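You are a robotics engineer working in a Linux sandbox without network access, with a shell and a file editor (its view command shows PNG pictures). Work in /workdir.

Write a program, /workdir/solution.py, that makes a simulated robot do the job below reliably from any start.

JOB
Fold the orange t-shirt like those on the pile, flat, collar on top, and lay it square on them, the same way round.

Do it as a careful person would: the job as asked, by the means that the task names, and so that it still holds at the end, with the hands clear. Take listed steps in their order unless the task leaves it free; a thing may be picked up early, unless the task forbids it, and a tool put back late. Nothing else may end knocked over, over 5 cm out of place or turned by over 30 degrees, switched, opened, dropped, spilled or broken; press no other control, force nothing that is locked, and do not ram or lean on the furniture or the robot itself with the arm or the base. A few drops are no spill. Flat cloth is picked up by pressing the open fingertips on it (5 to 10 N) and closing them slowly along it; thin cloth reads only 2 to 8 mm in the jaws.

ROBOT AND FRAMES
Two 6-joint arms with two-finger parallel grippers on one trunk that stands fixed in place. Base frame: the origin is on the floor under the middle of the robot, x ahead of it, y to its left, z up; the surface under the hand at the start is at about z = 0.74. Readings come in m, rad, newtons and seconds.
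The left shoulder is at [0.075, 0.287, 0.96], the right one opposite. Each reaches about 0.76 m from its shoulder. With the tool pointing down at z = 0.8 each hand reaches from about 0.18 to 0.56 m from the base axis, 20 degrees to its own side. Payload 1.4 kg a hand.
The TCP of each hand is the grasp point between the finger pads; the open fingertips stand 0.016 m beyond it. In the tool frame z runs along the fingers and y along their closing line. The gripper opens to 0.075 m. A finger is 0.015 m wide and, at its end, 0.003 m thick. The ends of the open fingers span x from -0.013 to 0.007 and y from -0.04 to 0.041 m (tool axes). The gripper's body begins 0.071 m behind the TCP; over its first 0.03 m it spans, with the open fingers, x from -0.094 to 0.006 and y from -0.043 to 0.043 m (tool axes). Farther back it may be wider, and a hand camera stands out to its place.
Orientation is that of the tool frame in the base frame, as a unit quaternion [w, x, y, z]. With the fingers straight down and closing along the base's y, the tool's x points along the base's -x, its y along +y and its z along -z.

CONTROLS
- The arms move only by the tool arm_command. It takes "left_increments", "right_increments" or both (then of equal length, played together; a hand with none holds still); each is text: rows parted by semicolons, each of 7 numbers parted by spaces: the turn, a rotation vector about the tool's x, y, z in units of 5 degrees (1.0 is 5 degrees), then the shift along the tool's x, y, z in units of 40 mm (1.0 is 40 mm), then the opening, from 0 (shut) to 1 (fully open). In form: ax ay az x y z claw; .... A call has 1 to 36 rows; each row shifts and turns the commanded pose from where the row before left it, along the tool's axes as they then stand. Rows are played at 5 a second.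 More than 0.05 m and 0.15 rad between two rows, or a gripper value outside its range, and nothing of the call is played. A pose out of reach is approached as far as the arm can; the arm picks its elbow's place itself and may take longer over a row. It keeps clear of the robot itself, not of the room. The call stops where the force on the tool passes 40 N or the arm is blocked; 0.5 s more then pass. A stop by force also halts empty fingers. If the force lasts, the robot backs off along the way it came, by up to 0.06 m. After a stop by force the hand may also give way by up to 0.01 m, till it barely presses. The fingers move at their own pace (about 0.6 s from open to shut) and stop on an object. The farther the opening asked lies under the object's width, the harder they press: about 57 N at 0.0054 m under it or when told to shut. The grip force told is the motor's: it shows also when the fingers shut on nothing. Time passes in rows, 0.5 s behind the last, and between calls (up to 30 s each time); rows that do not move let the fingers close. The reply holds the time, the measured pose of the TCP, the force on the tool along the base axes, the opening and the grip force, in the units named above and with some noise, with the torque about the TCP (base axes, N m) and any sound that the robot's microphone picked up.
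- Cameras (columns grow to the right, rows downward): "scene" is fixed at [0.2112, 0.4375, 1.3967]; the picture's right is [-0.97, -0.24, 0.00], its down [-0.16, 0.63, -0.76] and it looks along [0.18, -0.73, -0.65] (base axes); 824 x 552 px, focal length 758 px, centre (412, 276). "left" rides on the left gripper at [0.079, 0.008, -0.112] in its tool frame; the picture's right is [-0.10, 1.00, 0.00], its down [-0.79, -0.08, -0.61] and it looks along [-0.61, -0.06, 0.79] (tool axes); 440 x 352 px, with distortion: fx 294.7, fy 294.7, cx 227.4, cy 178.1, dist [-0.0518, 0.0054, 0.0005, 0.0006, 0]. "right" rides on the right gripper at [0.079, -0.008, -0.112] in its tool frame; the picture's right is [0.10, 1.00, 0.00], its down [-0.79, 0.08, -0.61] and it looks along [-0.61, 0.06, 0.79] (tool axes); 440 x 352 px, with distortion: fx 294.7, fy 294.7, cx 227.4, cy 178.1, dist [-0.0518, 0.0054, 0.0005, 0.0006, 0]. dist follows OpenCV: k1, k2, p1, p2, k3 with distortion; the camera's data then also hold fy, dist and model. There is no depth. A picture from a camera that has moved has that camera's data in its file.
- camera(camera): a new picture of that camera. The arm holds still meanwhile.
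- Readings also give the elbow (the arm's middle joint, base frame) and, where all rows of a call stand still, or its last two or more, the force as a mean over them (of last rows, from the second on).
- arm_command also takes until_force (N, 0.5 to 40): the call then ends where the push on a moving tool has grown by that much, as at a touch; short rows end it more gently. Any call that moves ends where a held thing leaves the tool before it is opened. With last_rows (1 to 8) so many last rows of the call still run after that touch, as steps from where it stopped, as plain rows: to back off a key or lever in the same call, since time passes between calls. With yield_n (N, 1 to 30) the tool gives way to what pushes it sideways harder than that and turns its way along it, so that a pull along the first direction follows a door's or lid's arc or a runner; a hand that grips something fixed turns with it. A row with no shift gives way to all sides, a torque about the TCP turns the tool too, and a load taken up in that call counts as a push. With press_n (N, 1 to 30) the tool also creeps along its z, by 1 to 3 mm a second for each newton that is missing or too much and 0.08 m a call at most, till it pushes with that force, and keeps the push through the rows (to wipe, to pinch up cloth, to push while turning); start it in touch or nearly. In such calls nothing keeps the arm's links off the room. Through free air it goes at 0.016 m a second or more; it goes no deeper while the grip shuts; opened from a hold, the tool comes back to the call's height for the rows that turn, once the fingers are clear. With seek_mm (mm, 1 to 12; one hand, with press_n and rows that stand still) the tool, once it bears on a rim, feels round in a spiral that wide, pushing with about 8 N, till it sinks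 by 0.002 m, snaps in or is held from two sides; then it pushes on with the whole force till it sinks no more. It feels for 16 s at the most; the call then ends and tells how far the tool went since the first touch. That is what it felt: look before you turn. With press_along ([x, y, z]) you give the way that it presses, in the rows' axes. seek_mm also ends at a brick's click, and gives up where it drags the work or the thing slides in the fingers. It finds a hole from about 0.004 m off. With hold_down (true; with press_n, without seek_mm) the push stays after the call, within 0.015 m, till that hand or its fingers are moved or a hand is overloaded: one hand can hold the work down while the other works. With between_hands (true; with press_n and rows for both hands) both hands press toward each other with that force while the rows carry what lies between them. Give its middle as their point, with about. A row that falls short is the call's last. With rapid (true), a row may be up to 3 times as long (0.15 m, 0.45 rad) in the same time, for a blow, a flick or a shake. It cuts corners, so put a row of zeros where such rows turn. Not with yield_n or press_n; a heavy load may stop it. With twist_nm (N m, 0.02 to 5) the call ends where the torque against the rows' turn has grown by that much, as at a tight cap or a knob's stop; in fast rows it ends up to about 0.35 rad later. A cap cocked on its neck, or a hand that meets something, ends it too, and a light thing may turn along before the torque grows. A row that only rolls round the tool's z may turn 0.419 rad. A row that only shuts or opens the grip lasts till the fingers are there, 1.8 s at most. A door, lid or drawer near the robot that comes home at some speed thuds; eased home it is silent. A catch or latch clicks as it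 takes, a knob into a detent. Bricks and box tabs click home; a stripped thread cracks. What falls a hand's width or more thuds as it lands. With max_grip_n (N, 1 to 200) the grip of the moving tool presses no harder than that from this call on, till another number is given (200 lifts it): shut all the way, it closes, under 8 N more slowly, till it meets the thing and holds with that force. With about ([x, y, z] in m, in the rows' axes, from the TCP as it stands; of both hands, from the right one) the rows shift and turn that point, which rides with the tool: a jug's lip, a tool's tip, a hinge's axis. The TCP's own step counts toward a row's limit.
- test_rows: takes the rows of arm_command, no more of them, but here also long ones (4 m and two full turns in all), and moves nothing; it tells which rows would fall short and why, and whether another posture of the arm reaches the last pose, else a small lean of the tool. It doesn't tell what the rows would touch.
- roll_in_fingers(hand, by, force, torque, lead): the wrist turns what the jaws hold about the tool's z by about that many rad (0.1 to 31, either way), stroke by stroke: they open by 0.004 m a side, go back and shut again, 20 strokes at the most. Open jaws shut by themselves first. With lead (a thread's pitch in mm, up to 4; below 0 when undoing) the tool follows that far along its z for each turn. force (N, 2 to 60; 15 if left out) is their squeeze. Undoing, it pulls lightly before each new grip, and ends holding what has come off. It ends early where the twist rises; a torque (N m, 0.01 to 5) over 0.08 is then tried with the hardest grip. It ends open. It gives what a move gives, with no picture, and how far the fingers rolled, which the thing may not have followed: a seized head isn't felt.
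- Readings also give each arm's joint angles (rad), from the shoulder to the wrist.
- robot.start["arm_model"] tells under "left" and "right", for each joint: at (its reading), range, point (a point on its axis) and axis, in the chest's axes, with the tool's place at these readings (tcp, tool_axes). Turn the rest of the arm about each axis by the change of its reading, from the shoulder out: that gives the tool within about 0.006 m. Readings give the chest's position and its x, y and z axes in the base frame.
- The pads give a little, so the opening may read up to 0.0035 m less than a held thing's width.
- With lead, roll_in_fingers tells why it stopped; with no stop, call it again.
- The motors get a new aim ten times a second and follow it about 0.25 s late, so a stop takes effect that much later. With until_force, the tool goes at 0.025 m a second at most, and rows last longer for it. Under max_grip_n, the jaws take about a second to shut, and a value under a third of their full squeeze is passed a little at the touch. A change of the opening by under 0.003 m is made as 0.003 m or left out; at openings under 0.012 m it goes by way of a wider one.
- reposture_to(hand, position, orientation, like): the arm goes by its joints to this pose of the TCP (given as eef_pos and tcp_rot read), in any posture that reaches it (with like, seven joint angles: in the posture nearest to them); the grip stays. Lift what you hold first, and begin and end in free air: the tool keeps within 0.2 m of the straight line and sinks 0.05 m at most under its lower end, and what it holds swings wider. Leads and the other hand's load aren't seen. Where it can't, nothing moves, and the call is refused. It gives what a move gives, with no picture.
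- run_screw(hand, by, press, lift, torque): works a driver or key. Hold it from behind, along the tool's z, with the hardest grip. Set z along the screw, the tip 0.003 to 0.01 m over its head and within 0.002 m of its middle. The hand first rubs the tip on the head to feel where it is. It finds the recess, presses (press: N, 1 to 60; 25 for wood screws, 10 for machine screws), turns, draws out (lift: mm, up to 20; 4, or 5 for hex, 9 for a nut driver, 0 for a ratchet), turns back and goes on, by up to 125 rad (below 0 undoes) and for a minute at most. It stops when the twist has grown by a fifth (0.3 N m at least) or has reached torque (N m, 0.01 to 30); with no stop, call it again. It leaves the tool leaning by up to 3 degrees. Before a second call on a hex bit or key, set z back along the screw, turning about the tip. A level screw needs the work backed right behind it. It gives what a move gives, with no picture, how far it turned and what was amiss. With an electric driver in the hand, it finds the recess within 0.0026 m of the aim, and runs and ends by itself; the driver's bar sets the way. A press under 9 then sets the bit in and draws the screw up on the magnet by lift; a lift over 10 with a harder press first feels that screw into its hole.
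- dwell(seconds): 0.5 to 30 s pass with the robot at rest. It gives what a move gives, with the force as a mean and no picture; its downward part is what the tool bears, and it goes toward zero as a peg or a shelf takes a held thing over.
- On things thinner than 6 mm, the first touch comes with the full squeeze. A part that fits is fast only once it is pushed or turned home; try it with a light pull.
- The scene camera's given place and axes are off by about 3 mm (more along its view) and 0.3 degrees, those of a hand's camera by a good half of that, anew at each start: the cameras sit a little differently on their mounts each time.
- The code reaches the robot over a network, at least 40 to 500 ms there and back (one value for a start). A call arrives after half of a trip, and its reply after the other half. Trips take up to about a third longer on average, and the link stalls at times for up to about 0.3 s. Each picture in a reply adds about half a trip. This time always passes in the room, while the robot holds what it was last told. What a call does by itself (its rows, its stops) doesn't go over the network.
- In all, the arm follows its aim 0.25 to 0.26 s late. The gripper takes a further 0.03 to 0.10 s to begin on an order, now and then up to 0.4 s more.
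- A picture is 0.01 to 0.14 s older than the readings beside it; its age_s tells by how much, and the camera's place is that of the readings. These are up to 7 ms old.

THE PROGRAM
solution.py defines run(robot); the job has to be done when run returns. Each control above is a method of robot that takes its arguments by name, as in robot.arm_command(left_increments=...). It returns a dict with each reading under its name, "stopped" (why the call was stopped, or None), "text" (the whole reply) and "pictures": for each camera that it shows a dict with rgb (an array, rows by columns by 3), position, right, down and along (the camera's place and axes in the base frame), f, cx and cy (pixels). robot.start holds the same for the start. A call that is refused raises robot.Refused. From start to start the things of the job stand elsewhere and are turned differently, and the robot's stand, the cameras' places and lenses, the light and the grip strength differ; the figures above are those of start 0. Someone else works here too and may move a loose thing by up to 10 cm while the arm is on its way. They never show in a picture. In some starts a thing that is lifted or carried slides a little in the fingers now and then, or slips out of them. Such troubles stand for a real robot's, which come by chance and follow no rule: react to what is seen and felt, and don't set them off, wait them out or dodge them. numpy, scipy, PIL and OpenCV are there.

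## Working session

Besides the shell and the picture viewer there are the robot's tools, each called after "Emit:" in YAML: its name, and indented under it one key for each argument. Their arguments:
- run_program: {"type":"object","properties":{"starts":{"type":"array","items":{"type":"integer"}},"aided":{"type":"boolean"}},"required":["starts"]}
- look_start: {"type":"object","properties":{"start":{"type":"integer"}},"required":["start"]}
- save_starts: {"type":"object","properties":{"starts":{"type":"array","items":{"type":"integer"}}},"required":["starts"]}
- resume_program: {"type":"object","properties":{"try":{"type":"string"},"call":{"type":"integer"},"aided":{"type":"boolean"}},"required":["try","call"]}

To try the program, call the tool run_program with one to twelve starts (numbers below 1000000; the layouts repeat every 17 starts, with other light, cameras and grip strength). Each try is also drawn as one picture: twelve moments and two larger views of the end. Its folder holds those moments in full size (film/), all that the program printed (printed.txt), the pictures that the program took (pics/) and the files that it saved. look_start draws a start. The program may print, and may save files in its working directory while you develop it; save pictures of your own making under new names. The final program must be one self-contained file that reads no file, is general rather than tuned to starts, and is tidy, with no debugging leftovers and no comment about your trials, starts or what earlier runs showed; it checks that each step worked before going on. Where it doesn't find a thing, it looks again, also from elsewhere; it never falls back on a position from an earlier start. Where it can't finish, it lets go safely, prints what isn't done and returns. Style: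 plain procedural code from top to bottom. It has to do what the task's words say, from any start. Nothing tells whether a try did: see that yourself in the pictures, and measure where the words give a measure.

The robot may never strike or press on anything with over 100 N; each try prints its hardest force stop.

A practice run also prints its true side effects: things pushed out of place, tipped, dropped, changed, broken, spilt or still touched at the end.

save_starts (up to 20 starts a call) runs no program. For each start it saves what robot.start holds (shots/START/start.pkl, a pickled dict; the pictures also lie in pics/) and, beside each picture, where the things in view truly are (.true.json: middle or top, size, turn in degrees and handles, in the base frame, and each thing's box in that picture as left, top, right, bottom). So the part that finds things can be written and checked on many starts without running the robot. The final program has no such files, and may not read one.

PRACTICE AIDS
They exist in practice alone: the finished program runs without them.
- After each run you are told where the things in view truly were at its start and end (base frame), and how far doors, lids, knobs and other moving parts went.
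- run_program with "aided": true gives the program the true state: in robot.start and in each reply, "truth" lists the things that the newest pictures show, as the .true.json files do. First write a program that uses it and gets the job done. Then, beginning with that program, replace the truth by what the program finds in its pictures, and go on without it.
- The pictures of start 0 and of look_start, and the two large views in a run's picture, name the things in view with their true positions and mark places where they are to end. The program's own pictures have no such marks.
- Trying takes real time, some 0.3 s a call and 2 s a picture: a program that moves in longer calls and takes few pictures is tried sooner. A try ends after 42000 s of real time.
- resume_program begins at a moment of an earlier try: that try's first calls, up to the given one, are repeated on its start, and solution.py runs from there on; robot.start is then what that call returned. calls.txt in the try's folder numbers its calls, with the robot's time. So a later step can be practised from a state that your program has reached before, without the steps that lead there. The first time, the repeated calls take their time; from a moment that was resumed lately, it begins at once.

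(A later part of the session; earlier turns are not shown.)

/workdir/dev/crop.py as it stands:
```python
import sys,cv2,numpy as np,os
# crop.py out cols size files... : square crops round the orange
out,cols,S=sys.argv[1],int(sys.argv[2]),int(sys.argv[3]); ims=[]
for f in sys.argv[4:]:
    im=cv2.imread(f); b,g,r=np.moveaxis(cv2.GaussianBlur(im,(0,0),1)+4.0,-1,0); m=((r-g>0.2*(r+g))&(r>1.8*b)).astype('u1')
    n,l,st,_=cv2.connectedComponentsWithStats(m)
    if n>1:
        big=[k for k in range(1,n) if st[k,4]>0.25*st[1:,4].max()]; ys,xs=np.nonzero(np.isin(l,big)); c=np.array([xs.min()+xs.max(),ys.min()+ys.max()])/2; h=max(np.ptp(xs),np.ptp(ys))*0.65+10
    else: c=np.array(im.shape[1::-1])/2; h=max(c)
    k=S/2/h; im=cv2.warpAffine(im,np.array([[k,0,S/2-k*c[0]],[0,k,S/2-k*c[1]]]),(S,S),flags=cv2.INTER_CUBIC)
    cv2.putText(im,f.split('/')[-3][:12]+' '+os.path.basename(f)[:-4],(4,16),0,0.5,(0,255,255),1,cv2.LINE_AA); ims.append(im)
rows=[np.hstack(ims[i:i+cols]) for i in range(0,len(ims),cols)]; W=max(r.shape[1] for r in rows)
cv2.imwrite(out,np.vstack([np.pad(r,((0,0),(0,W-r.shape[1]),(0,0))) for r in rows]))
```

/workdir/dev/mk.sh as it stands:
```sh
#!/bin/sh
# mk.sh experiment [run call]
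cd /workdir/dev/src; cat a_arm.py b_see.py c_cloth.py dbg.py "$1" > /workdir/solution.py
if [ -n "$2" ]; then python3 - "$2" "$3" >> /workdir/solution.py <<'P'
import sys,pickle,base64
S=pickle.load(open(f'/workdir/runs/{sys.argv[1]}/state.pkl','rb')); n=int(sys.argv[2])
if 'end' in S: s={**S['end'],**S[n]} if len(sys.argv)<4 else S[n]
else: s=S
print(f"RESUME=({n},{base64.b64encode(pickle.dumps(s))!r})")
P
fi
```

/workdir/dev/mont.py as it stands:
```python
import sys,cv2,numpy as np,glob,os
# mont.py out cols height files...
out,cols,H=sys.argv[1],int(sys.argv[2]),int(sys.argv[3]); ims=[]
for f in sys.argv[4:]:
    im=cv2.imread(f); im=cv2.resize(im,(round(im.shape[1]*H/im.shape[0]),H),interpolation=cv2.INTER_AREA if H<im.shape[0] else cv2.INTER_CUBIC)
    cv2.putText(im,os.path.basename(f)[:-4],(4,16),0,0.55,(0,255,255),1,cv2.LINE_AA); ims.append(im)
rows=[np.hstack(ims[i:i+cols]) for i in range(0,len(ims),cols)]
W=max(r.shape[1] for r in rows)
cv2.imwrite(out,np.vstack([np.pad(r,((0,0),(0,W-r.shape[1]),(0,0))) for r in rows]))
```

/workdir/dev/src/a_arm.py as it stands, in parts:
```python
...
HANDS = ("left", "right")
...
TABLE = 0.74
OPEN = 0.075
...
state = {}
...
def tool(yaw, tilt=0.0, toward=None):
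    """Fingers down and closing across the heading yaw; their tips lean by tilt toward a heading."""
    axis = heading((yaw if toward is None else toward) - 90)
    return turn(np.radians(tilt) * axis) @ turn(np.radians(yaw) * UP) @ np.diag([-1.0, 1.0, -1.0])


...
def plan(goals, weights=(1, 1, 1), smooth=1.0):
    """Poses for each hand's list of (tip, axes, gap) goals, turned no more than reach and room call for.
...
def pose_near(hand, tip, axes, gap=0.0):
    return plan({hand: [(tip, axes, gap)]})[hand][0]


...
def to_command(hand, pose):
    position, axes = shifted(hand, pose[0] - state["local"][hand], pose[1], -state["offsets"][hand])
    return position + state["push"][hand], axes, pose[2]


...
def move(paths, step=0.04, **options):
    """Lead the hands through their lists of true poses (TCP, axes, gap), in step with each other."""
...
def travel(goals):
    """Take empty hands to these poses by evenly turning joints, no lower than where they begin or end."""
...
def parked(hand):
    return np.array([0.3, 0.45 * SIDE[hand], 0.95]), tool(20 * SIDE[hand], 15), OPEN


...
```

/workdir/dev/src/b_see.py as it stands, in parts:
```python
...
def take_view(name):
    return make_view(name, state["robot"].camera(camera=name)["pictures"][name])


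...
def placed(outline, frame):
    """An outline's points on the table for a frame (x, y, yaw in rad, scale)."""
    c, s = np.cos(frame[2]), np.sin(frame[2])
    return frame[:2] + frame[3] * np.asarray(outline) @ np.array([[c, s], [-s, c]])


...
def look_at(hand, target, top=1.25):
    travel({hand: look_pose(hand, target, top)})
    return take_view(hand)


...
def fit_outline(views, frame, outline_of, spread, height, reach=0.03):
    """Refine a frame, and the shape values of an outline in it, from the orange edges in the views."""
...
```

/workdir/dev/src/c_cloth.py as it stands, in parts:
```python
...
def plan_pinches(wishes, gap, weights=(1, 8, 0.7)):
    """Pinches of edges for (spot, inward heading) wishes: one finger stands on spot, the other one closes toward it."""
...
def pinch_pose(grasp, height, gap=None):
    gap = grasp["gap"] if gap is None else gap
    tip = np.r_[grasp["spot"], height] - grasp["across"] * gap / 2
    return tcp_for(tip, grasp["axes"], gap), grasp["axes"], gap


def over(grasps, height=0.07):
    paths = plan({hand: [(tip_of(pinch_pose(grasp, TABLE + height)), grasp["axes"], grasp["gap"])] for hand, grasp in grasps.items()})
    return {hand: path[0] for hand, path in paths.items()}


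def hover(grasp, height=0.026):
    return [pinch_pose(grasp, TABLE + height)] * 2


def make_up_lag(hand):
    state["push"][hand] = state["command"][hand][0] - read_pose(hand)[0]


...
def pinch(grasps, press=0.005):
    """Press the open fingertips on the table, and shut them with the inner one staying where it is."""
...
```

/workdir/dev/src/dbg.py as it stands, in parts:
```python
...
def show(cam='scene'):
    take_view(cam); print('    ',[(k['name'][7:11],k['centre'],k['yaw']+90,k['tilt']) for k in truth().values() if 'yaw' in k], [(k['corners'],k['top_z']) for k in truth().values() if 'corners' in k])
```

View /tmp/m.png

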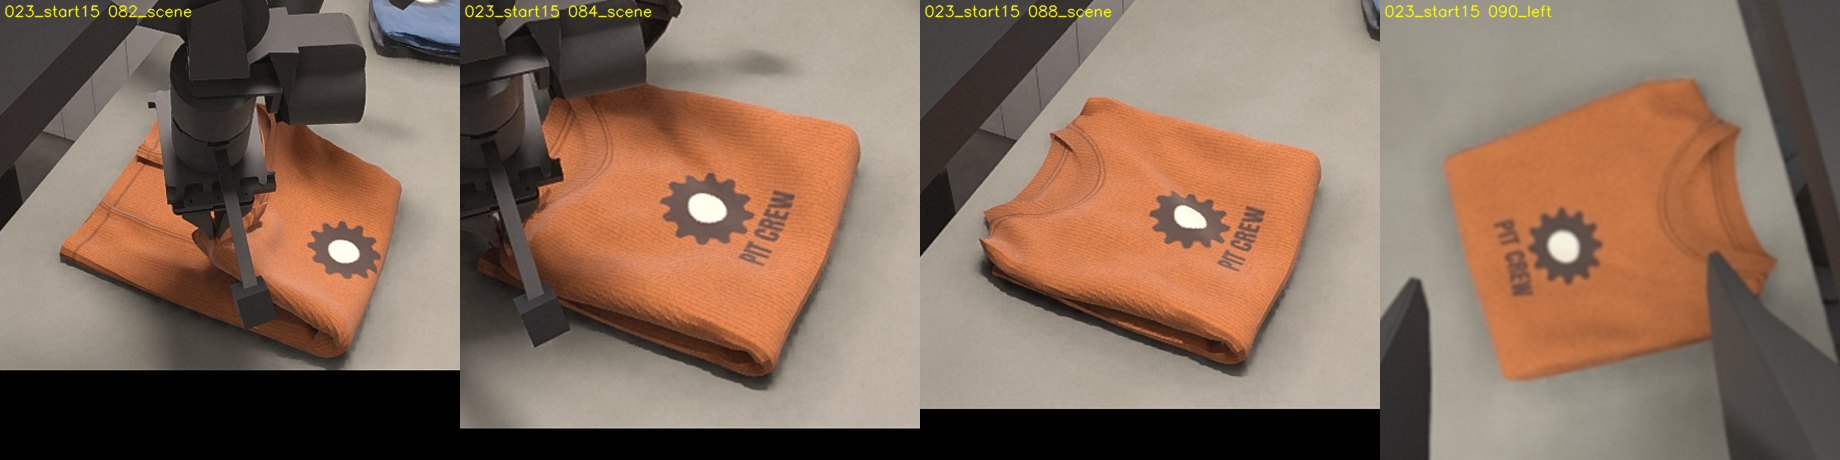

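```bash
cd /workdir/dev; cat > src/x11.py <<'E'
def job():
    hand='left'
    def at(x,y,yaw,z): return np.array([x,y,z]),tool(yaw),OPEN
    A=np.array([0.335,-0.002,-150]); B=np.array([0.42,0.02,30])
    travel({hand:pose_near(hand,*at(*A,0.85))}); move({hand:[pose_near(hand,*at(*A,0.8))]*2}); make_up_lag(hand)
    move(plan({hand:[at(*A,z) for z in (0.78,0.76,0.748,0.742)]})); show(); take_view(hand)
    for f0,f1 in ((0,0.5),(0.5,1)):
        move(plan({hand:[at(*(A+(B-A)*f),0.742) for f in np.linspace(f0,f1,12)[1:]]}),0.025); show()
    take_view(hand)
    move(plan({hand:[at(*B,0.79),at(*B,0.85)]}))
    look_at('left',B[:2]); show()
E
./mk.sh x11.py 023_start15 71 && python3 fake.py 15 | grep -v blue | cut -c1-220 | tail -15
```

```text
[72] travel t=6.7 w=0 n=30 l tip=[ 0.339 -0.012  0.85 ] err=[-0. -0. -0.] F=[-1.  0.  0.] gap=0.075 gf=0
[73]  t=8.0 w=0 n=3 l tip=[ 0.339 -0.012  0.8  ] err=[-0. -0. -0.] F=[-1.  0.  0.] gap=0.075 gf=0
[74]  t=9.5 w=0 n=4 l tip=[ 0.339 -0.012  0.743] err=[-0. -0.  1.] F=[-1.  0.  0.] gap=0.075 gf=0
[75] show camera {'camera': 'scene'} w=0
[76]  camera {'camera': 'left'} w=0
[77]  t=12.4 w=0 n=11 l tip=[ 0.383 -0.001  0.745] err=[-0. -0.  2.] F=[-1.  0.  0.] gap=0.075 gf=0
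[78] show camera {'camera': 'scene'} w=0
[79]  t=15.3 w=0 n=11 l tip=[0.428 0.011 0.743] err=[-0. -0.  0.] F=[-1.  0.  0.] gap=0.075 gf=0
[80] show camera {'camera': 'scene'} w=0
[81]  camera {'camera': 'left'} w=0
[82]  t=16.8 w=0 n=4 l tip=[0.427 0.012 0.851] err=[-0. -0. -0.] F=[-1.  0.  0.] gap=0.075 gf=0
[83] travel<look_at t=18.9 w=0 n=7 l tip=[0.346 0.048 1.095] err=[ 0. -0. -0.] F=[-1.  0.  0.] gap=0.075 gf=0
[84] look_at camera {'camera': 'left'} w=0
[85] show camera {'camera': 'scene'} w=0
```

Emit:
resume_program:
  try: "023_start15"
  call: 71
  aided: true

```text
start 15: the program ran to its end; ended at 148 s after 14 calls; force stops 0; side effects: none; picture: runs/024_start15/film.png
truly, at the start (base frame, m): orange t-shirt middle [0.493, -0.005, 0.742], its own corners (two of the hem, then the upper outer ends) [[0.231, -0.184, 0.742], [0.236, 0.181, 0.743], [0.624, 0.267, 0.743], [0.616, -0.282, 0.743]], the middle of its top edge [0.717, -0.009, 0.742], 100% lying open; folded blue t-shirt middle [0.515, 0.451, 0.771], turned -72.0 degrees; folded grey t-shirt middle [0.517, 0.458, 0.75], turned -74.0 degrees
truly, at the end (base frame, m): orange t-shirt middle [0.424, 0.02, 0.752], its own corners (two of the hem, then the upper outer ends) [[0.526, 0.037, 0.753], [0.516, -0.046, 0.749], [0.468, 0.05, 0.755], [0.439, -0.002, 0.745]], the middle of its top edge [0.548, -0.007, 0.742], 29% lying open
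[72] travel t=132.6 w=161 n=30 l tip=[ 0.335 -0.01   0.851] err=[-3.  3.  1.] F=[-2.  3. -1.] gap=0.075 gf=0
[73]  t=134.0 w=162 n=3 l tip=[ 0.337 -0.012  0.803] err=[-1.  0.  3.] F=[0. 0. 1.] gap=0.075 gf=0
[74]  t=135.6 w=170 n=4 l tip=[ 0.336 -0.009  0.747] err=[-4.  3.  8.] F=[-3.  0. 13.] gap=0.075 gf=0
[75] show camera {'camera': 'scene'} w=175
     [] [([[0.22, -0.094, 0.771], [0.445, -0.104, 0.758], [0.444, 0.099, 0.755], [0.218, 0.1, 0.766]], 0.781)]
[76]  camera {'camera': 'left'} w=181
[77]  t=139.4 w=226 n=11 l tip=[0.383 0.002 0.746] err=[-2.  3.  8.] F=[-2.  1.  9.] gap=0.075 gf=0
[78] show camera {'camera': 'scene'} w=229
     [] [([[0.464, -0.118, 0.771], [0.503, 0.103, 0.756], [0.305, 0.126, 0.756], [0.272, -0.096, 0.766]], 0.781)]
[79]  t=142.8 w=275 n=11 l tip=[0.419 0.01  0.745] err=[-9. -0.  6.] F=[ 2. -2. 11.] gap=0.0747 gf=0
[80] show camera {'camera': 'scene'} w=280
     [('blue', [0.515, 0.451, 0.771], 18.0, 0), ('grey', [0.517, 0.458, 0.75], 16.0, 0)] [([[0.522, -0.1, 0.766], [0.551, 0.089, 0.771], [0.334, 0.139, 0.756], [0.302, -0.056, 0.756]], 0.781)]
[81]  camera {'camera': 'left'} w=286
[82]  t=145.3 w=302 n=4 l tip=[0.433 0.007 0.844] err=[ 4. -4. -2.] F=[-0.  1. -0.] gap=0.075 gf=0
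[83] travel<look_at t=147.5 w=303 n=7 l tip=[0.351 0.052 1.093] err=[ 5.  4. -1.] F=[ 1. -1.  2.] gap=0.075 gf=0
[84] look_at camera {'camera': 'left'} w=303
[85] show camera {'camera': 'scene'} w=304
     [] [([[0.525, -0.101, 0.763], [0.553, 0.093, 0.77], [0.333, 0.139, 0.754], [0.303, -0.058, 0.755]], 0.78)]
```

```bash
cd /workdir; python3 dev/crop.py /tmp/m.png 4 460 $(ls runs/024_start15/pics/*.png)
```

```text
(no output)
```

View /tmp/m.png

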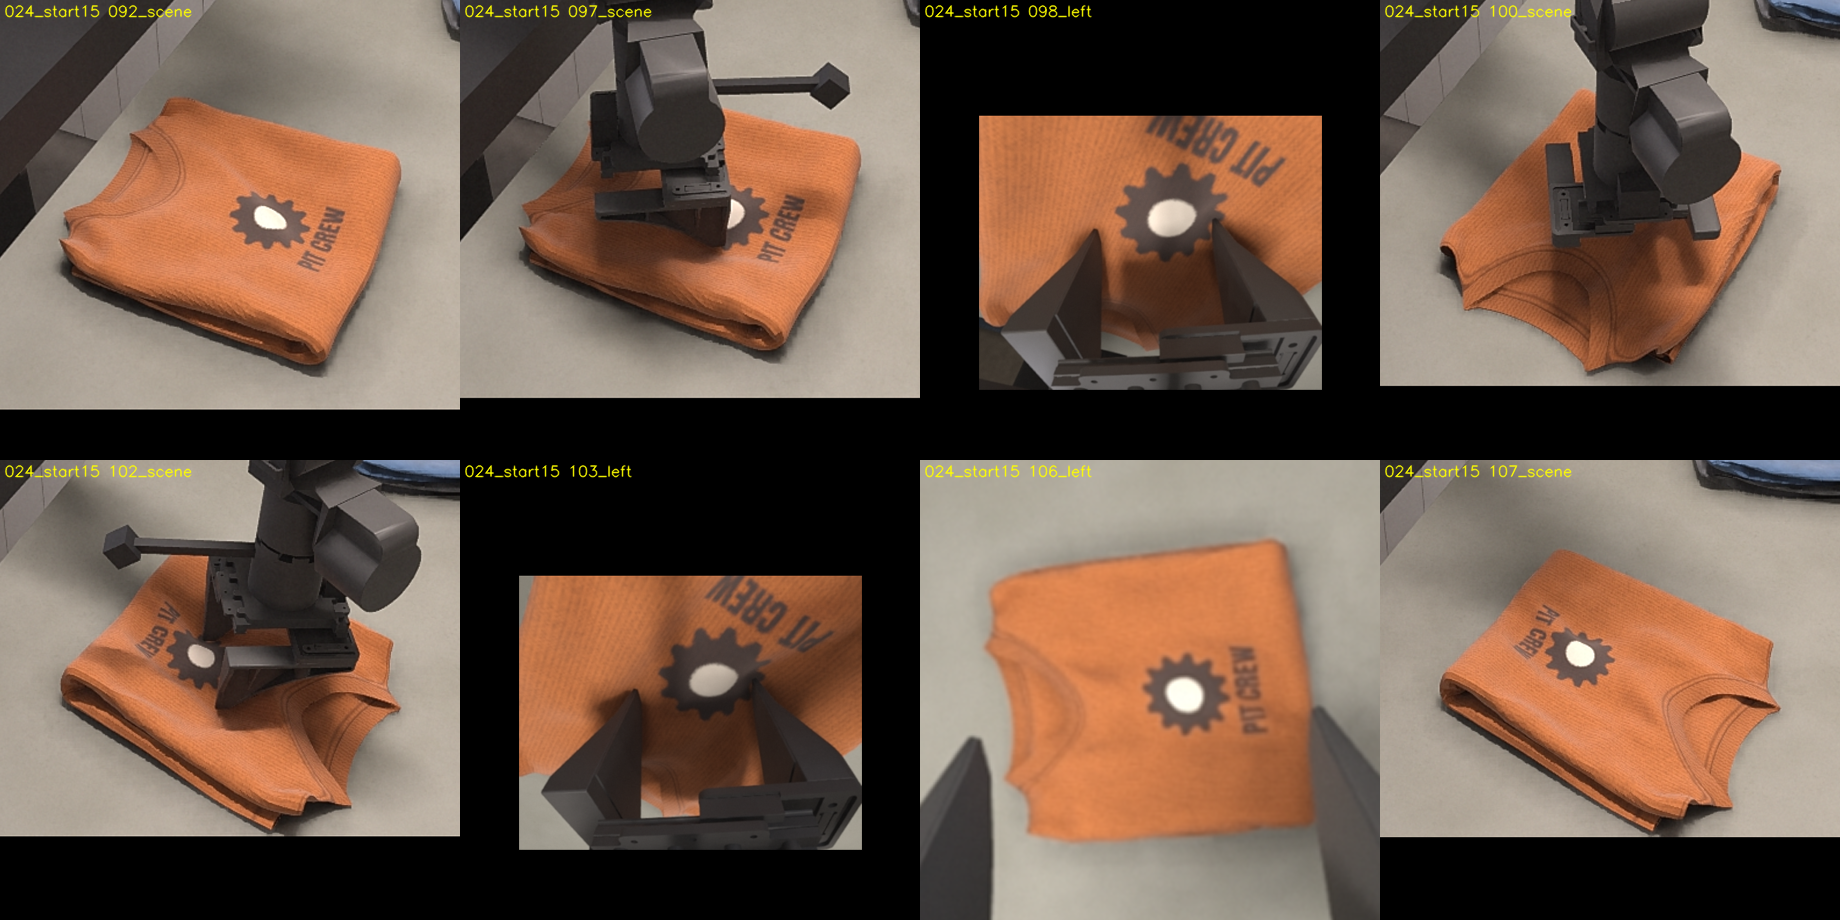

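```bash
cd /workdir/dev; cat > src/x12.py <<'E'
def job():
    hand='left'
    frame=np.array([0.318,0.0405,np.radians(-10),1]); yaw=np.degrees(frame[2]); deep=0.042
    G=plan_pinches({hand:(placed([0.118,0.103-deep],frame),yaw-90)},0.07); g=G[hand]
    travel(over(G,0.09)); move({hand:hover(g,0.05)}); make_up_lag(hand)
    pinch(G); move({hand:[pinch_pose(g,TABLE,0.0)]})
    take_view(hand)
    P=np.array([0.515,0.451,np.radians(18),1]); py=18
    def goal(p,z,y): return np.r_[p,z],tool(y),0.0
    a=g['spot']; b=placed([-0.004,-0.21],P)
    move(plan({hand:[goal(a+(b-a)*f,0.755,yaw+(py-yaw)*f) for f in np.linspace(0,1,8)]}),0.03) or 1/0; show()
    for way in ([(-0.19,0.785),(-0.165,0.81),(-0.135,0.825),(-0.1,0.83),(-0.06,0.84)],[(-0.02,0.85)],[(0.01,0.855)],[(0.036,0.855)],[(0.052,0.83),(0.064,0.80)]):
        move(plan({hand:[goal(placed([-0.004,y],P),z,py) for y,z in way]}),0.03) or 1/0; show()
    take_view(hand)
    out=[(np.r_[placed([-0.004,y],P),z],tool(py),g) for y,z,g in ((0.064,0.8,0.0),(0.085,0.8,0.045),(0.085,0.805,0.045),(0.09,0.83,0.045),(0.09,0.88,0.045))]
    move(plan({hand:out}),0.03)
    look_at(hand,P[:2]); show()
E
./mk.sh x12.py 024_start15 85 && python3 fake.py 15 | grep -v blue | cut -c1-120 | tail -5
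```

```text
[104]  camera {'camera': 'left'} w=0
[105]  t=21.2 w=0 n=6 l tip=[0.494 0.538 0.885] err=[-0.  0.  0.] F=[-1.  0.  0.] gap=0.045 gf=0
[106] travel<look_at t=24.9 w=0 n=15 l tip=[0.47  0.415 1.087] err=[-0.  0. -0.] F=[-1.  0.  0.] gap=0.075 gf=0
[107] look_at camera {'camera': 'left'} w=0
[108] show camera {'camera': 'scene'} w=0
```

Emit:
resume_program:
  try: "024_start15"
  call: 85
  aided: true

```text
start 15: the program ran to its end; ended at 180 s after 23 calls; force stops 0; side effects: none; picture: runs/025_start15/film.png
truly, at the start (base frame, m): orange t-shirt middle [0.493, -0.005, 0.742], its own corners (two of the hem, then the upper outer ends) [[0.231, -0.184, 0.742], [0.236, 0.181, 0.743], [0.624, 0.267, 0.743], [0.616, -0.282, 0.743]], the middle of its top edge [0.717, -0.009, 0.742], 100% lying open; folded blue t-shirt middle [0.515, 0.451, 0.771], turned -72.0 degrees; folded grey t-shirt middle [0.517, 0.458, 0.75], turned -74.0 degrees
truly, at the end (base frame, m): orange t-shirt middle [0.514, 0.419, 0.791], its own corners (two of the hem, then the upper outer ends) [[0.588, 0.489, 0.792], [0.627, 0.404, 0.791], [0.54, 0.469, 0.793], [0.541, 0.413, 0.786]], the middle of its top edge [0.629, 0.467, 0.783], 28% lying open; folded blue t-shirt middle [0.515, 0.452, 0.771], turned -72.0 degrees; folded grey t-shirt middle [0.517, 0.458, 0.75], turned -74.0 degrees
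2.  0.] F=[-6. -1.  1.] gap=0.0063 gf=24
[93] show camera {'camera': 'scene'} w=258
     [('blue', [0.515, 0.451, 0.771], 18.0, 0), ('grey', [0.517, 0.458, 0.75], 16.0, 0)] [([[0.459, 0.07, 0.757], [0.686, 0.082, 0.765], [0.666, 0.283, 0.78], [0.457, 0.272, 0.755]], 0.792)]
[94]  t=165.5 w=293 n=10 l tip=[0.543 0.392 0.837] err=[ 2. -0. -6.] F=[ 0.  0. -2.] gap=0.0063 gf=24
[95] show camera {'camera': 'scene'} w=297
     [('blue', [0.515, 0.451, 0.771], 18.0, 0), ('grey', [0.517, 0.458, 0.75], 16.0, 0)] [([[0.472, 0.206, 0.755], [0.675, 0.263, 0.747], [0.613, 0.441, 0.849], [0.423, 0.386, 0.805]], 0.866)]
[96]  t=167.1 w=314 n=2 l tip=[0.53  0.43  0.846] err=[ 2. -1. -8.] F=[-0. -0. -2.] gap=0.0063 gf=24
[97] show camera {'camera': 'scene'} w=318
     [('blue', [0.515, 0.451, 0.771], 18.0, 0), ('grey', [0.517, 0.458, 0.75], 16.0, 0)] [([[0.462, 0.237, 0.754], [0.663, 0.296, 0.746], [0.602, 0.475, 0.856], [0.416, 0.42, 0.812]], 0.874)]
[98]  t=168.7 w=334 n=2 l tip=[0.52  0.459 0.852] err=[ 1. -1. -6.] F=[ 3.  0. -1.] gap=0.0063 gf=24
[99] show camera {'camera': 'scene'} w=338
     [('blue', [0.515, 0.451, 0.771], 18.0, 0), ('grey', [0.517, 0.458, 0.75], 16.0, 0)] [([[0.459, 0.261, 0.765], [0.667, 0.337, 0.768], [0.593, 0.503, 0.863], [0.41, 0.447, 0.814]], 0.881)]
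[100]  t=170.1 w=352 n=1 l tip=[0.51  0.483 0.852] err=[-1. -2. -7.] F=[ 5.  2. -1.] gap=0.0063 gf=24
[101] show camera {'camera': 'scene'} w=355
     [('blue', [0.515, 0.452, 0.771], 18.0, 0), ('grey', [0.517, 0.458, 0.75], 16.0, 0)] [([[0.461, 0.276, 0.771], [0.664, 0.357, 0.783], [0.583, 0.527, 0.863], [0.403, 0.465, 0.811]], 0.881)]
[102]  t=171.9 w=374 n=3 l tip=[0.501 0.509 0.802] err=[-2. -3. -1.] F=[-5. -2. -0.] gap=0.0063 gf=24
[103] show camera {'camera': 'scene'} w=378
     [('blue', [0.515, 0.452, 0.771], 18.0, 0), ('grey', [0.517, 0.458, 0.75], 16.0, 0)] [([[0.458, 0.285, 0.783], [0.66, 0.367, 0.799], [0.575, 0.553, 0.813], [0.393, 0.475, 0.794]], 0.832)]
[104]  camera {'camera': 'left'} w=384
[105]  t=174.7 w=407 n=6 l tip=[0.497 0.539 0.878] err=[ 3.  1. -7.] F=[ 1.  0. -2.] gap=0.0452 gf=0
[106] travel<look_at t=178.7 w=409 n=15 l tip=[0.469 0.415 1.081] err=[-1.  0. -7.] F=[ 4. -0.  1.] gap=0.075 gf=0
[107] look_at camera {'camera': 'left'} w=409
[108] show camera {'camera': 'scene'} w=410
     [('blue', [0.515, 0.452, 0.771], 18.0, 0), ('grey', [0.517, 0.458, 0.75], 16.0, 0)] [([[0.456, 0.285, 0.775], [0.661, 0.366, 0.797], [0.575, 0.562, 0.794], [0.392, 0.475, 0.793]], 0.829)]
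```

```bash
cd /workdir; python3 dev/crop.py /tmp/m.png 4 460 $(ls runs/025_start15/pics/*.png | tail -9 | sed 3d)
```

```text
(no output)
```

View /tmp/m.png

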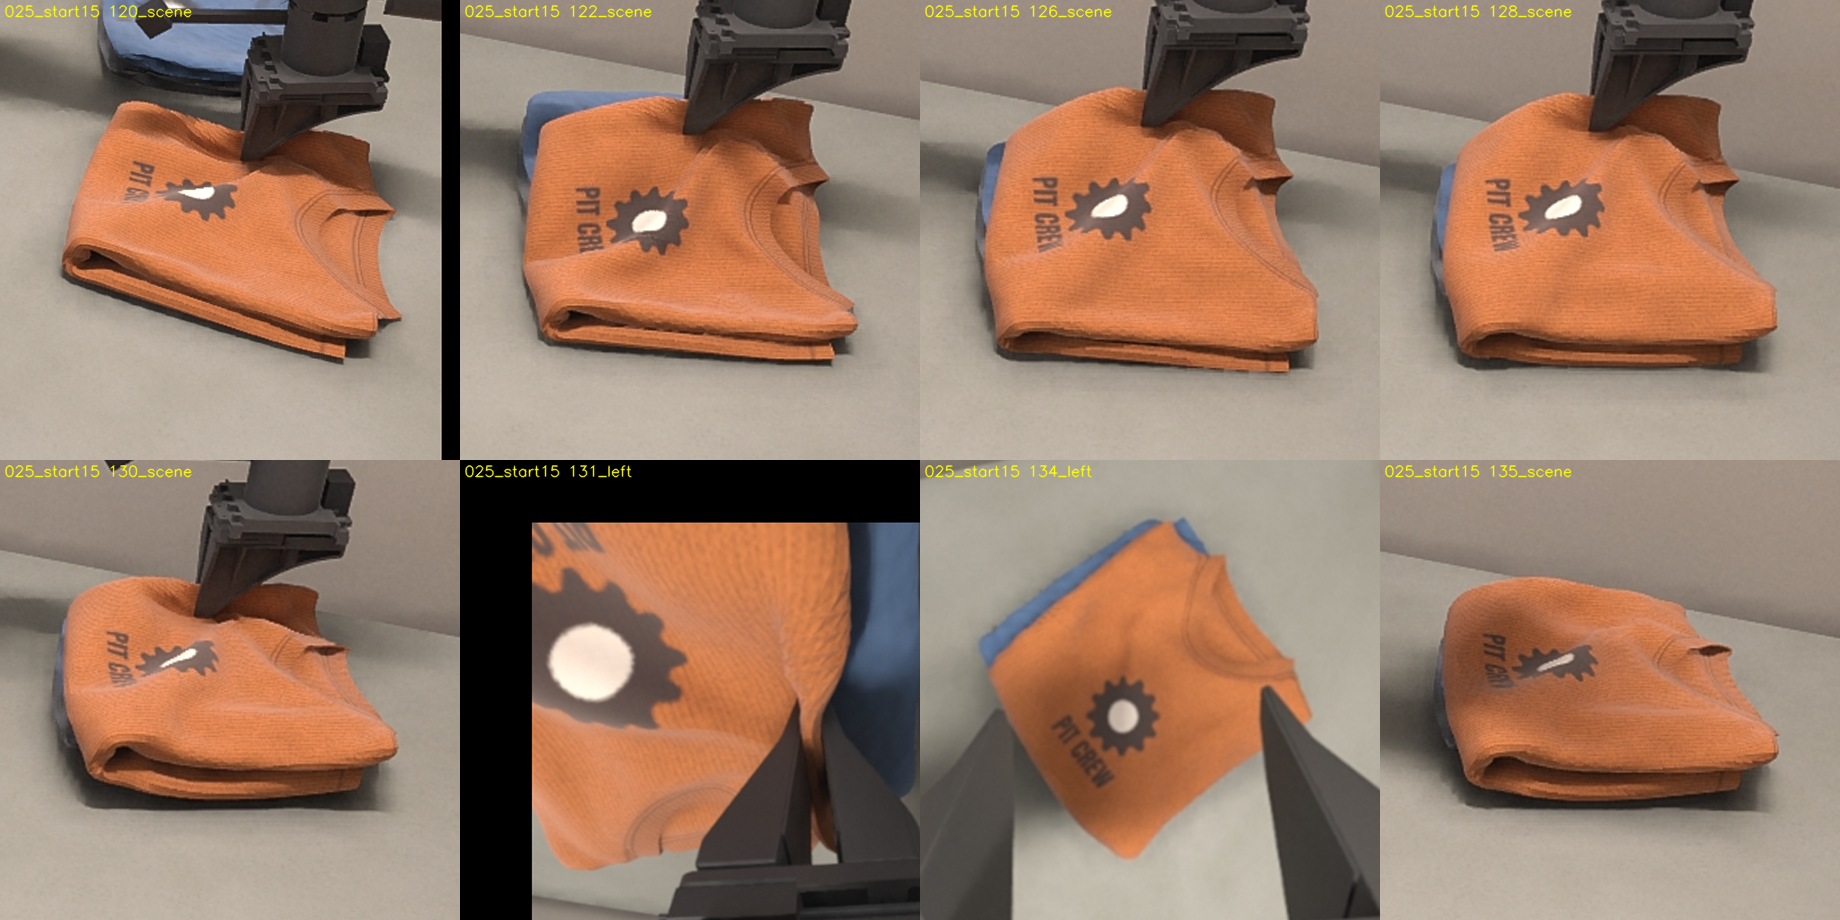

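```bash
cd /workdir/dev; cat > src/x13.py <<'E'
def job():
    hand='left'
    P=np.array([0.515,0.451,np.radians(18),1]); py=18
    def at(a,c,yaw,z,g=OPEN): return np.r_[placed([a,c],P),z],tool(py+yaw),g
    A=np.array([-0.005,-0.005,5]); B=np.array([-0.008,0.03,-1])
    travel({hand:pose_near(hand,*at(*A,0.89))}); move({hand:[pose_near(hand,*at(*A,0.84))]*2}); make_up_lag(hand)
    move(plan({hand:[at(*A,z) for z in (0.82,0.80,0.789,0.783)]}))
    move(plan({hand:[at(*(A+(B-A)*f),0.783) for f in np.linspace(0,1,4)[1:]]}),0.025)
    move(plan({hand:[at(*B,0.82),at(*B,0.87)]})); show()
    look_at(hand,P[:2]); show()
    for c in (-0.06,0.06):
        travel({hand:pose_near(hand,*at(-0.1,c,0,0.86))}); make_up_lag(hand)
        move(plan({hand:[at(-0.1,c,0,z) for z in (0.83,0.80,0.789,0.783,0.783,0.81,0.86)]})); show()
    look_at(hand,P[:2]); show()
E
./mk.sh x13.py 025_start15 108 && python3 fake.py 15 | grep -v blue | cut -c1-120 | tail -5
```

```text
[122]  t=22.6 w=0 n=8 l tip=[0.412 0.479 0.86 ] err=[-0. -0.  0.] F=[-1.  0.  0.] gap=0.075 gf=0
[123] show camera {'camera': 'scene'} w=0
[124] travel<look_at t=26.3 w=0 n=15 l tip=[0.47  0.415 1.087] err=[-0. -0.  0.] F=[-1.  0.  0.] gap=0.075 gf=0
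[125] look_at camera {'camera': 'left'} w=0
[126] show camera {'camera': 'scene'} w=0
```

Emit:
resume_program:
  try: "025_start15"
  call: 108
  aided: true

```text
start 15: the program ran to its end; ended at 210 s after 18 calls; force stops 0; side effects: none; picture: runs/026_start15/film.png
truly, at the start (base frame, m): orange t-shirt middle [0.493, -0.005, 0.742], its own corners (two of the hem, then the upper outer ends) [[0.231, -0.184, 0.742], [0.236, 0.181, 0.743], [0.624, 0.267, 0.743], [0.616, -0.282, 0.743]], the middle of its top edge [0.717, -0.009, 0.742], 100% lying open; folded blue t-shirt middle [0.515, 0.451, 0.771], turned -72.0 degrees; folded grey t-shirt middle [0.517, 0.458, 0.75], turned -74.0 degrees
truly, at the end (base frame, m): orange t-shirt middle [0.514, 0.42, 0.79], its own corners (two of the hem, then the upper outer ends) [[0.588, 0.491, 0.792], [0.627, 0.404, 0.791], [0.54, 0.47, 0.792], [0.54, 0.415, 0.786]], the middle of its top edge [0.629, 0.468, 0.783], 28% lying open; folded blue t-shirt middle [0.515, 0.452, 0.771], turned -72.0 degrees; folded grey t-shirt middle [0.517, 0.458, 0.75], turned -74.0 degrees
[109] travel t=183.5 w=310 n=16 l tip=[0.522 0.448 0.89 ] err=[-1.  3. -2.] F=[-0. -0.  0.] gap=0.075 gf=0
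[110]  t=184.9 w=311 n=3 l tip=[0.521 0.447 0.84 ] err=[-2.  1. -1.] F=[-1. -0.  0.] gap=0.075 gf=0
[111]  t=186.4 w=321 n=4 l tip=[0.519 0.444 0.788] err=[-6.  0.  4.] F=[0. 1. 9.] gap=0.075 gf=0
[112]  t=187.8 w=348 n=3 l tip=[0.511 0.458 0.787] err=[ -1. -18.   6.] F=[-2. -6. 10.] gap=0.0745 gf=0
[113]  t=189.3 w=367 n=3 l tip=[0.515 0.477 0.864] err=[ 3.  0. -8.] F=[ 2. -0. -1.] gap=0.075 gf=0
[114] show camera {'camera': 'scene'} w=372
     [('grey', [0.517, 0.458, 0.75], 16.0, 0)] [([[0.456, 0.287, 0.779], [0.659, 0.367, 0.8], [0.577, 0.564, 0.793], [0.39, 0.475, 0.792]], 0.826)]
[115] travel<look_at t=193.5 w=377 n=15 l tip=[0.47  0.415 1.08 ] err=[ 1.  1. -8.] F=[ 2. -1.  1.] gap=0.075 gf=0
[116] look_at camera {'camera': 'left'} w=377
[117] show camera {'camera': 'scene'} w=378
     [('blue', [0.515, 0.452, 0.771], 18.0, 0), ('grey', [0.517, 0.458, 0.75], 16.0, 0)] [([[0.456, 0.287, 0.779], [0.659, 0.367, 0.8], [0.577, 0.564, 0.793], [0.39, 0.475, 0.792]], 0.826)]
[118] travel t=198.1 w=381 n=15 l tip=[0.446 0.365 0.861] err=[-4.  3.  1.] F=[-0. -0.  1.] gap=0.075 gf=0
[119]  t=200.5 w=399 n=8 l tip=[0.456 0.361 0.854] err=[ 2.  2. -5.] F=[-0.  0. -2.] gap=0.075 gf=0
[120] show camera {'camera': 'scene'} w=403
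     [('blue', [0.515, 0.452, 0.771], 18.0, 0), ('grey', [0.517, 0.458, 0.75], 16.0, 0)] [([[0.453, 0.29, 0.768], [0.66, 0.366, 0.798], [0.576, 0.564, 0.794], [0.388, 0.473, 0.793]], 0.826)]
[121] travel t=202.4 w=404 n=3 l tip=[0.412 0.479 0.855] err=[-0. -0. -4.] F=[3. 2. 0.] gap=0.075 gf=0
[122]  t=204.8 w=420 n=8 l tip=[0.415 0.483 0.857] err=[ 3.  4. -7.] F=[ 1. -0. -1.] gap=0.075 gf=0
[123] show camera {'camera': 'scene'} w=421
     [('blue', [0.515, 0.452, 0.771], 18.0, 0), ('grey', [0.517, 0.458, 0.75], 16.0, 0)] [([[0.453, 0.29, 0.767], [0.66, 0.366, 0.798], [0.576, 0.564, 0.794], [0.388, 0.473, 0.793]], 0.824)]
[124] travel<look_at t=209.1 w=423 n=15 l tip=[0.473 0.415 1.08 ] err=[ 3.  1. -7.] F=[ 0.  1. -1.] gap=0.075 gf=0
[125] look_at camera {'camera': 'left'} w=424
[126] show camera {'camera': 'scene'} w=425
     [('blue', [0.515, 0.452, 0.771], 18.0, 0), ('grey', [0.517, 0.458, 0.75], 16.0, 0)] [([[0.453, 0.29, 0.767], [0.66, 0.366, 0.798], [0.576, 0.564, 0.794], [0.388, 0.473, 0.793]], 0.824)]
```

```bash
cd /workdir; python3 dev/crop.py /tmp/m.png 4 460 $(ls runs/026_start15/pics/*.png | tail -7)
```

```text
(no output)
```

View /tmp/m.png

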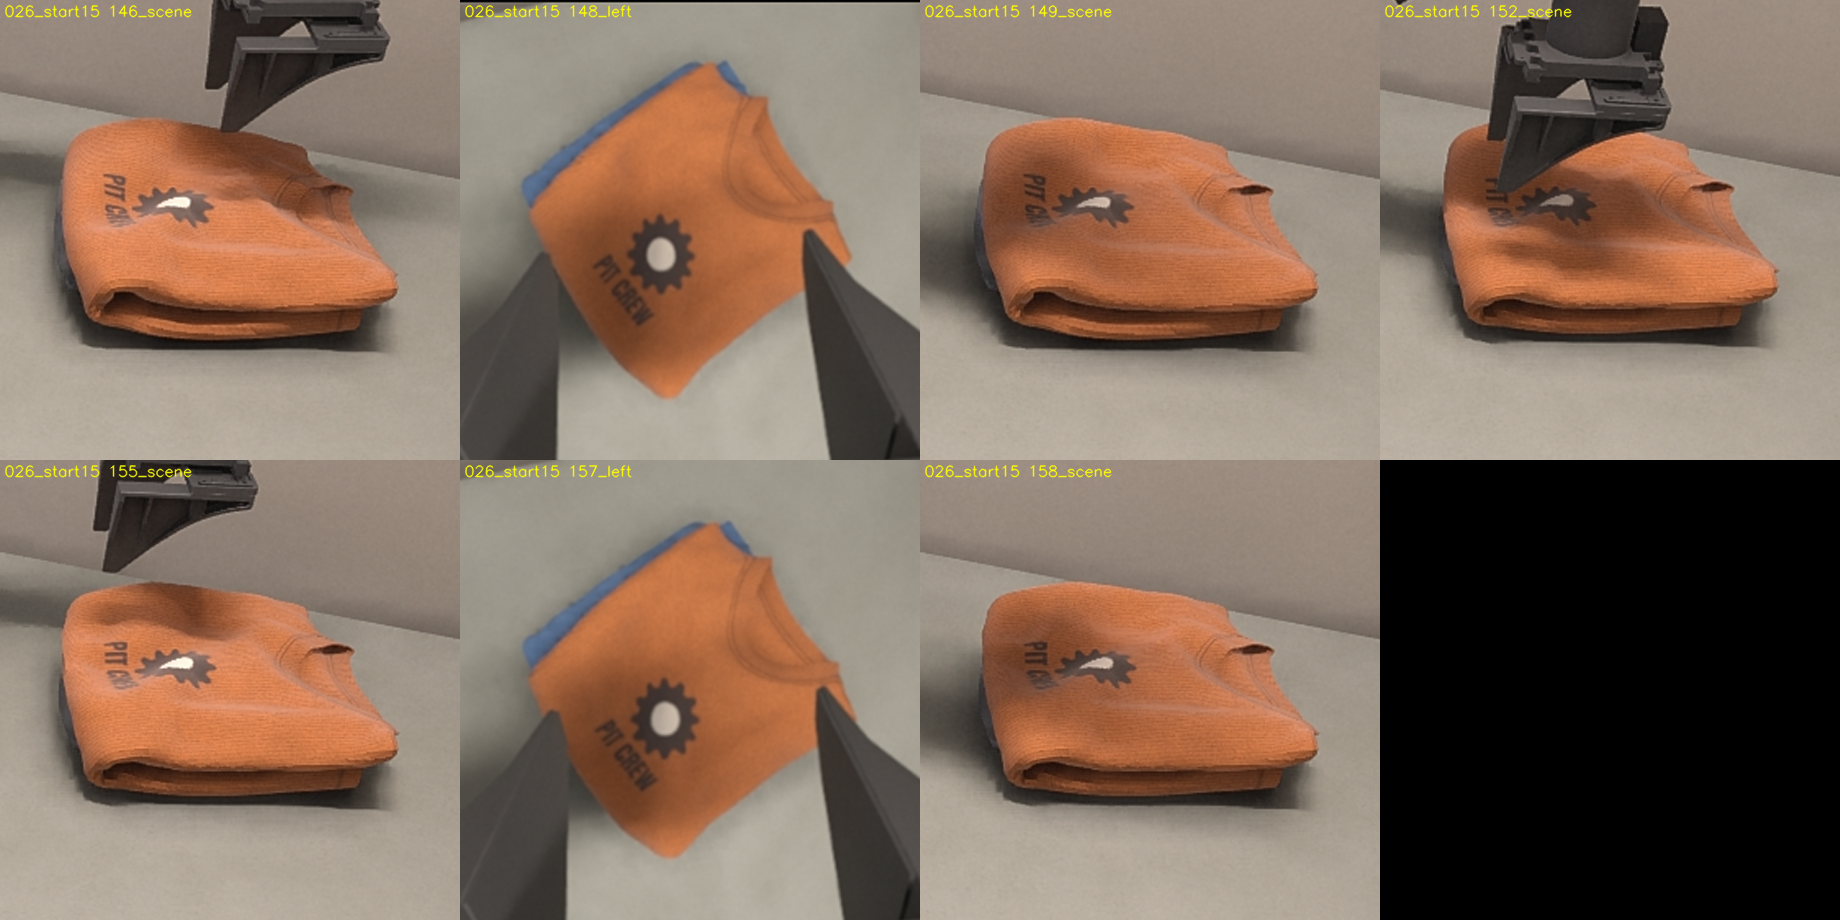

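```bash
cd /workdir/dev; cat > src/x14.py <<'E'
def job():
    for h in HANDS:
        state['local'][h]=np.zeros(3); state['push'][h]=np.zeros(3); state['command'][h]=to_command(h,parked(h))
    frame,shape=state['strip']
    hand='left'
    def at(x,y,yaw,z): return np.array([x,y,z]),tool(yaw),OPEN
    A=np.array([0.465,-0.002,-91]); B=np.array([0.405,0.07,-82])
    travel({hand:pose_near(hand,*at(*A,0.85))}); move({hand:[pose_near(hand,*at(*A,0.79))]*2}); make_up_lag(hand)
    move(plan({hand:[at(*A,z) for z in (0.76,0.746,0.74)]}))
    move(plan({hand:[at(*(A+(B-A)*f),0.74) for f in np.linspace(0,1,6)[1:]]}),0.025)
    move(plan({hand:[at(*B,0.77),at(*B,0.85)]}))
    travel({hand:parked(hand)}); show()
    views=[look_at('right',B[:2])]; show()
    f,s,miss=fit_outline(views,frame+[-0.06,0.03,0.15,0],strip_outline,[0.015]*6+[0.01]*3,TABLE+0.006); print(f,s,placed([0.246,0],f))
E
./mk.sh x14.py 010_start15 52 && python3 fake.py 15 | grep -v blue | cut -c1-120 | tail -5; cd ..; python3 dev/mont.py /tmp/all.png 5 250 $(for i in $(seq 0 16); do ls shots/$i/pics/*scene.png; done)
```

```text
[59] show camera {'camera': 'scene'} w=0
[60] travel<look_at t=15.5 w=0 n=11 r tip=[ 0.351 -0.03   1.091] err=[ 0. -0.  0.] F=[-0.  0. -0.] gap=0.075 gf=0
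[61] look_at camera {'camera': 'right'} w=0
[62] show camera {'camera': 'scene'} w=0
[0.2152 0.0612 0.0411 0.989 ] [ 0.006   0.001  -0.0007  0.0001  0.      0.      0.0053  0.0013 -0.0003] [0.4583 0.0712]
```

Emit:
resume_program:
  try: "010_start15"
  call: 52
  aided: true

```text
start 15: the program ran to its end; ended at 114 s after 10 calls; force stops 0; side effects: none; picture: runs/027_start15/film.png
truly, at the start (base frame, m): orange t-shirt middle [0.493, -0.005, 0.742], its own corners (two of the hem, then the upper outer ends) [[0.231, -0.184, 0.742], [0.236, 0.181, 0.743], [0.624, 0.267, 0.743], [0.616, -0.282, 0.743]], the middle of its top edge [0.717, -0.009, 0.742], 100% lying open; folded blue t-shirt middle [0.515, 0.451, 0.771], turned -72.0 degrees; folded grey t-shirt middle [0.517, 0.458, 0.75], turned -74.0 degrees
truly, at the end (base frame, m): orange t-shirt middle [0.441, 0.055, 0.746], its own corners (two of the hem, then the upper outer ends) [[0.212, -0.022, 0.756], [0.191, 0.059, 0.757], [0.55, 0.024, 0.755], [0.553, 0.122, 0.755]], the middle of its top edge [0.657, 0.076, 0.742], 54% lying open; folded blue t-shirt middle [0.515, 0.451, 0.771], turned -72.0 degrees; folded grey t-shirt middle [0.517, 0.458, 0.75], turned -74.0 degrees
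[53] travel t=99.5 w=4 n=14 l tip=[ 0.47  -0.013  0.853] err=[-1. -2.  2.] F=[-4.  3. -2.] gap=0.0747 gf=0
[54]  t=100.9 w=5 n=3 l tip=[ 0.468 -0.011  0.793] err=[-4.  1.  2.] F=[-3.  3.  0.] gap=0.0747 gf=0
[55]  t=102.3 w=12 n=3 l tip=[ 0.472 -0.012  0.745] err=[-4.  1.  6.] F=[ 1. -1.  7.] gap=0.0745 gf=0
[56]  t=104.1 w=36 n=5 l tip=[0.424 0.055 0.742] err=[ 8. -4.  6.] F=[ 3. -4.  9.] gap=0.0747 gf=0
[57]  t=105.7 w=53 n=3 l tip=[0.42  0.057 0.844] err=[ 5. -3. -3.] F=[-1. -0. -1.] gap=0.0747 gf=0
[58] travel t=109.3 w=56 n=14 l tip=[0.313 0.455 0.935] err=[-3.  0.  1.] F=[2. 0. 1.] gap=0.0747 gf=0
[59] show camera {'camera': 'scene'} w=57
     [('blue', [0.515, 0.451, 0.771], 18.0, 0), ('grey', [0.517, 0.458, 0.75], 16.0, 0)] [([[0.221, -0.09, 0.745], [0.652, -0.028, 0.747], [0.647, 0.172, 0.745], [0.174, 0.116, 0.751]], 0.761)]
[60] travel<look_at t=112.7 w=59 n=11 r tip=[ 0.353 -0.033  1.087] err=[ 1. -3. -2.] F=[-2. -1. -2.] gap=0.075 gf=0
[61] look_at camera {'camera': 'right'} w=59
[62] show camera {'camera': 'scene'} w=60
     [('blue', [0.515, 0.451, 0.771], 18.0, 0), ('grey', [0.517, 0.458, 0.75], 16.0, 0)] [([[0.221, -0.09, 0.745], [0.652, -0.028, 0.747], [0.647, 0.172, 0.745], [0.174, 0.116, 0.751]], 0.761)]
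[0.1882 0.0205 0.1433 0.989 ] [-0.0044  0.0039 -0.0126  0.0033 -0.0108 -0.0015 -0.0009  0.0051 -0.0009] [0.429  0.0552]
```

```bash
cd /workdir; python3 dev/mont.py /tmp/m.png 2 500 $(ls runs/027_start15/pics/*.png | tail -3 | head -2)
```

```text
(no output)
```

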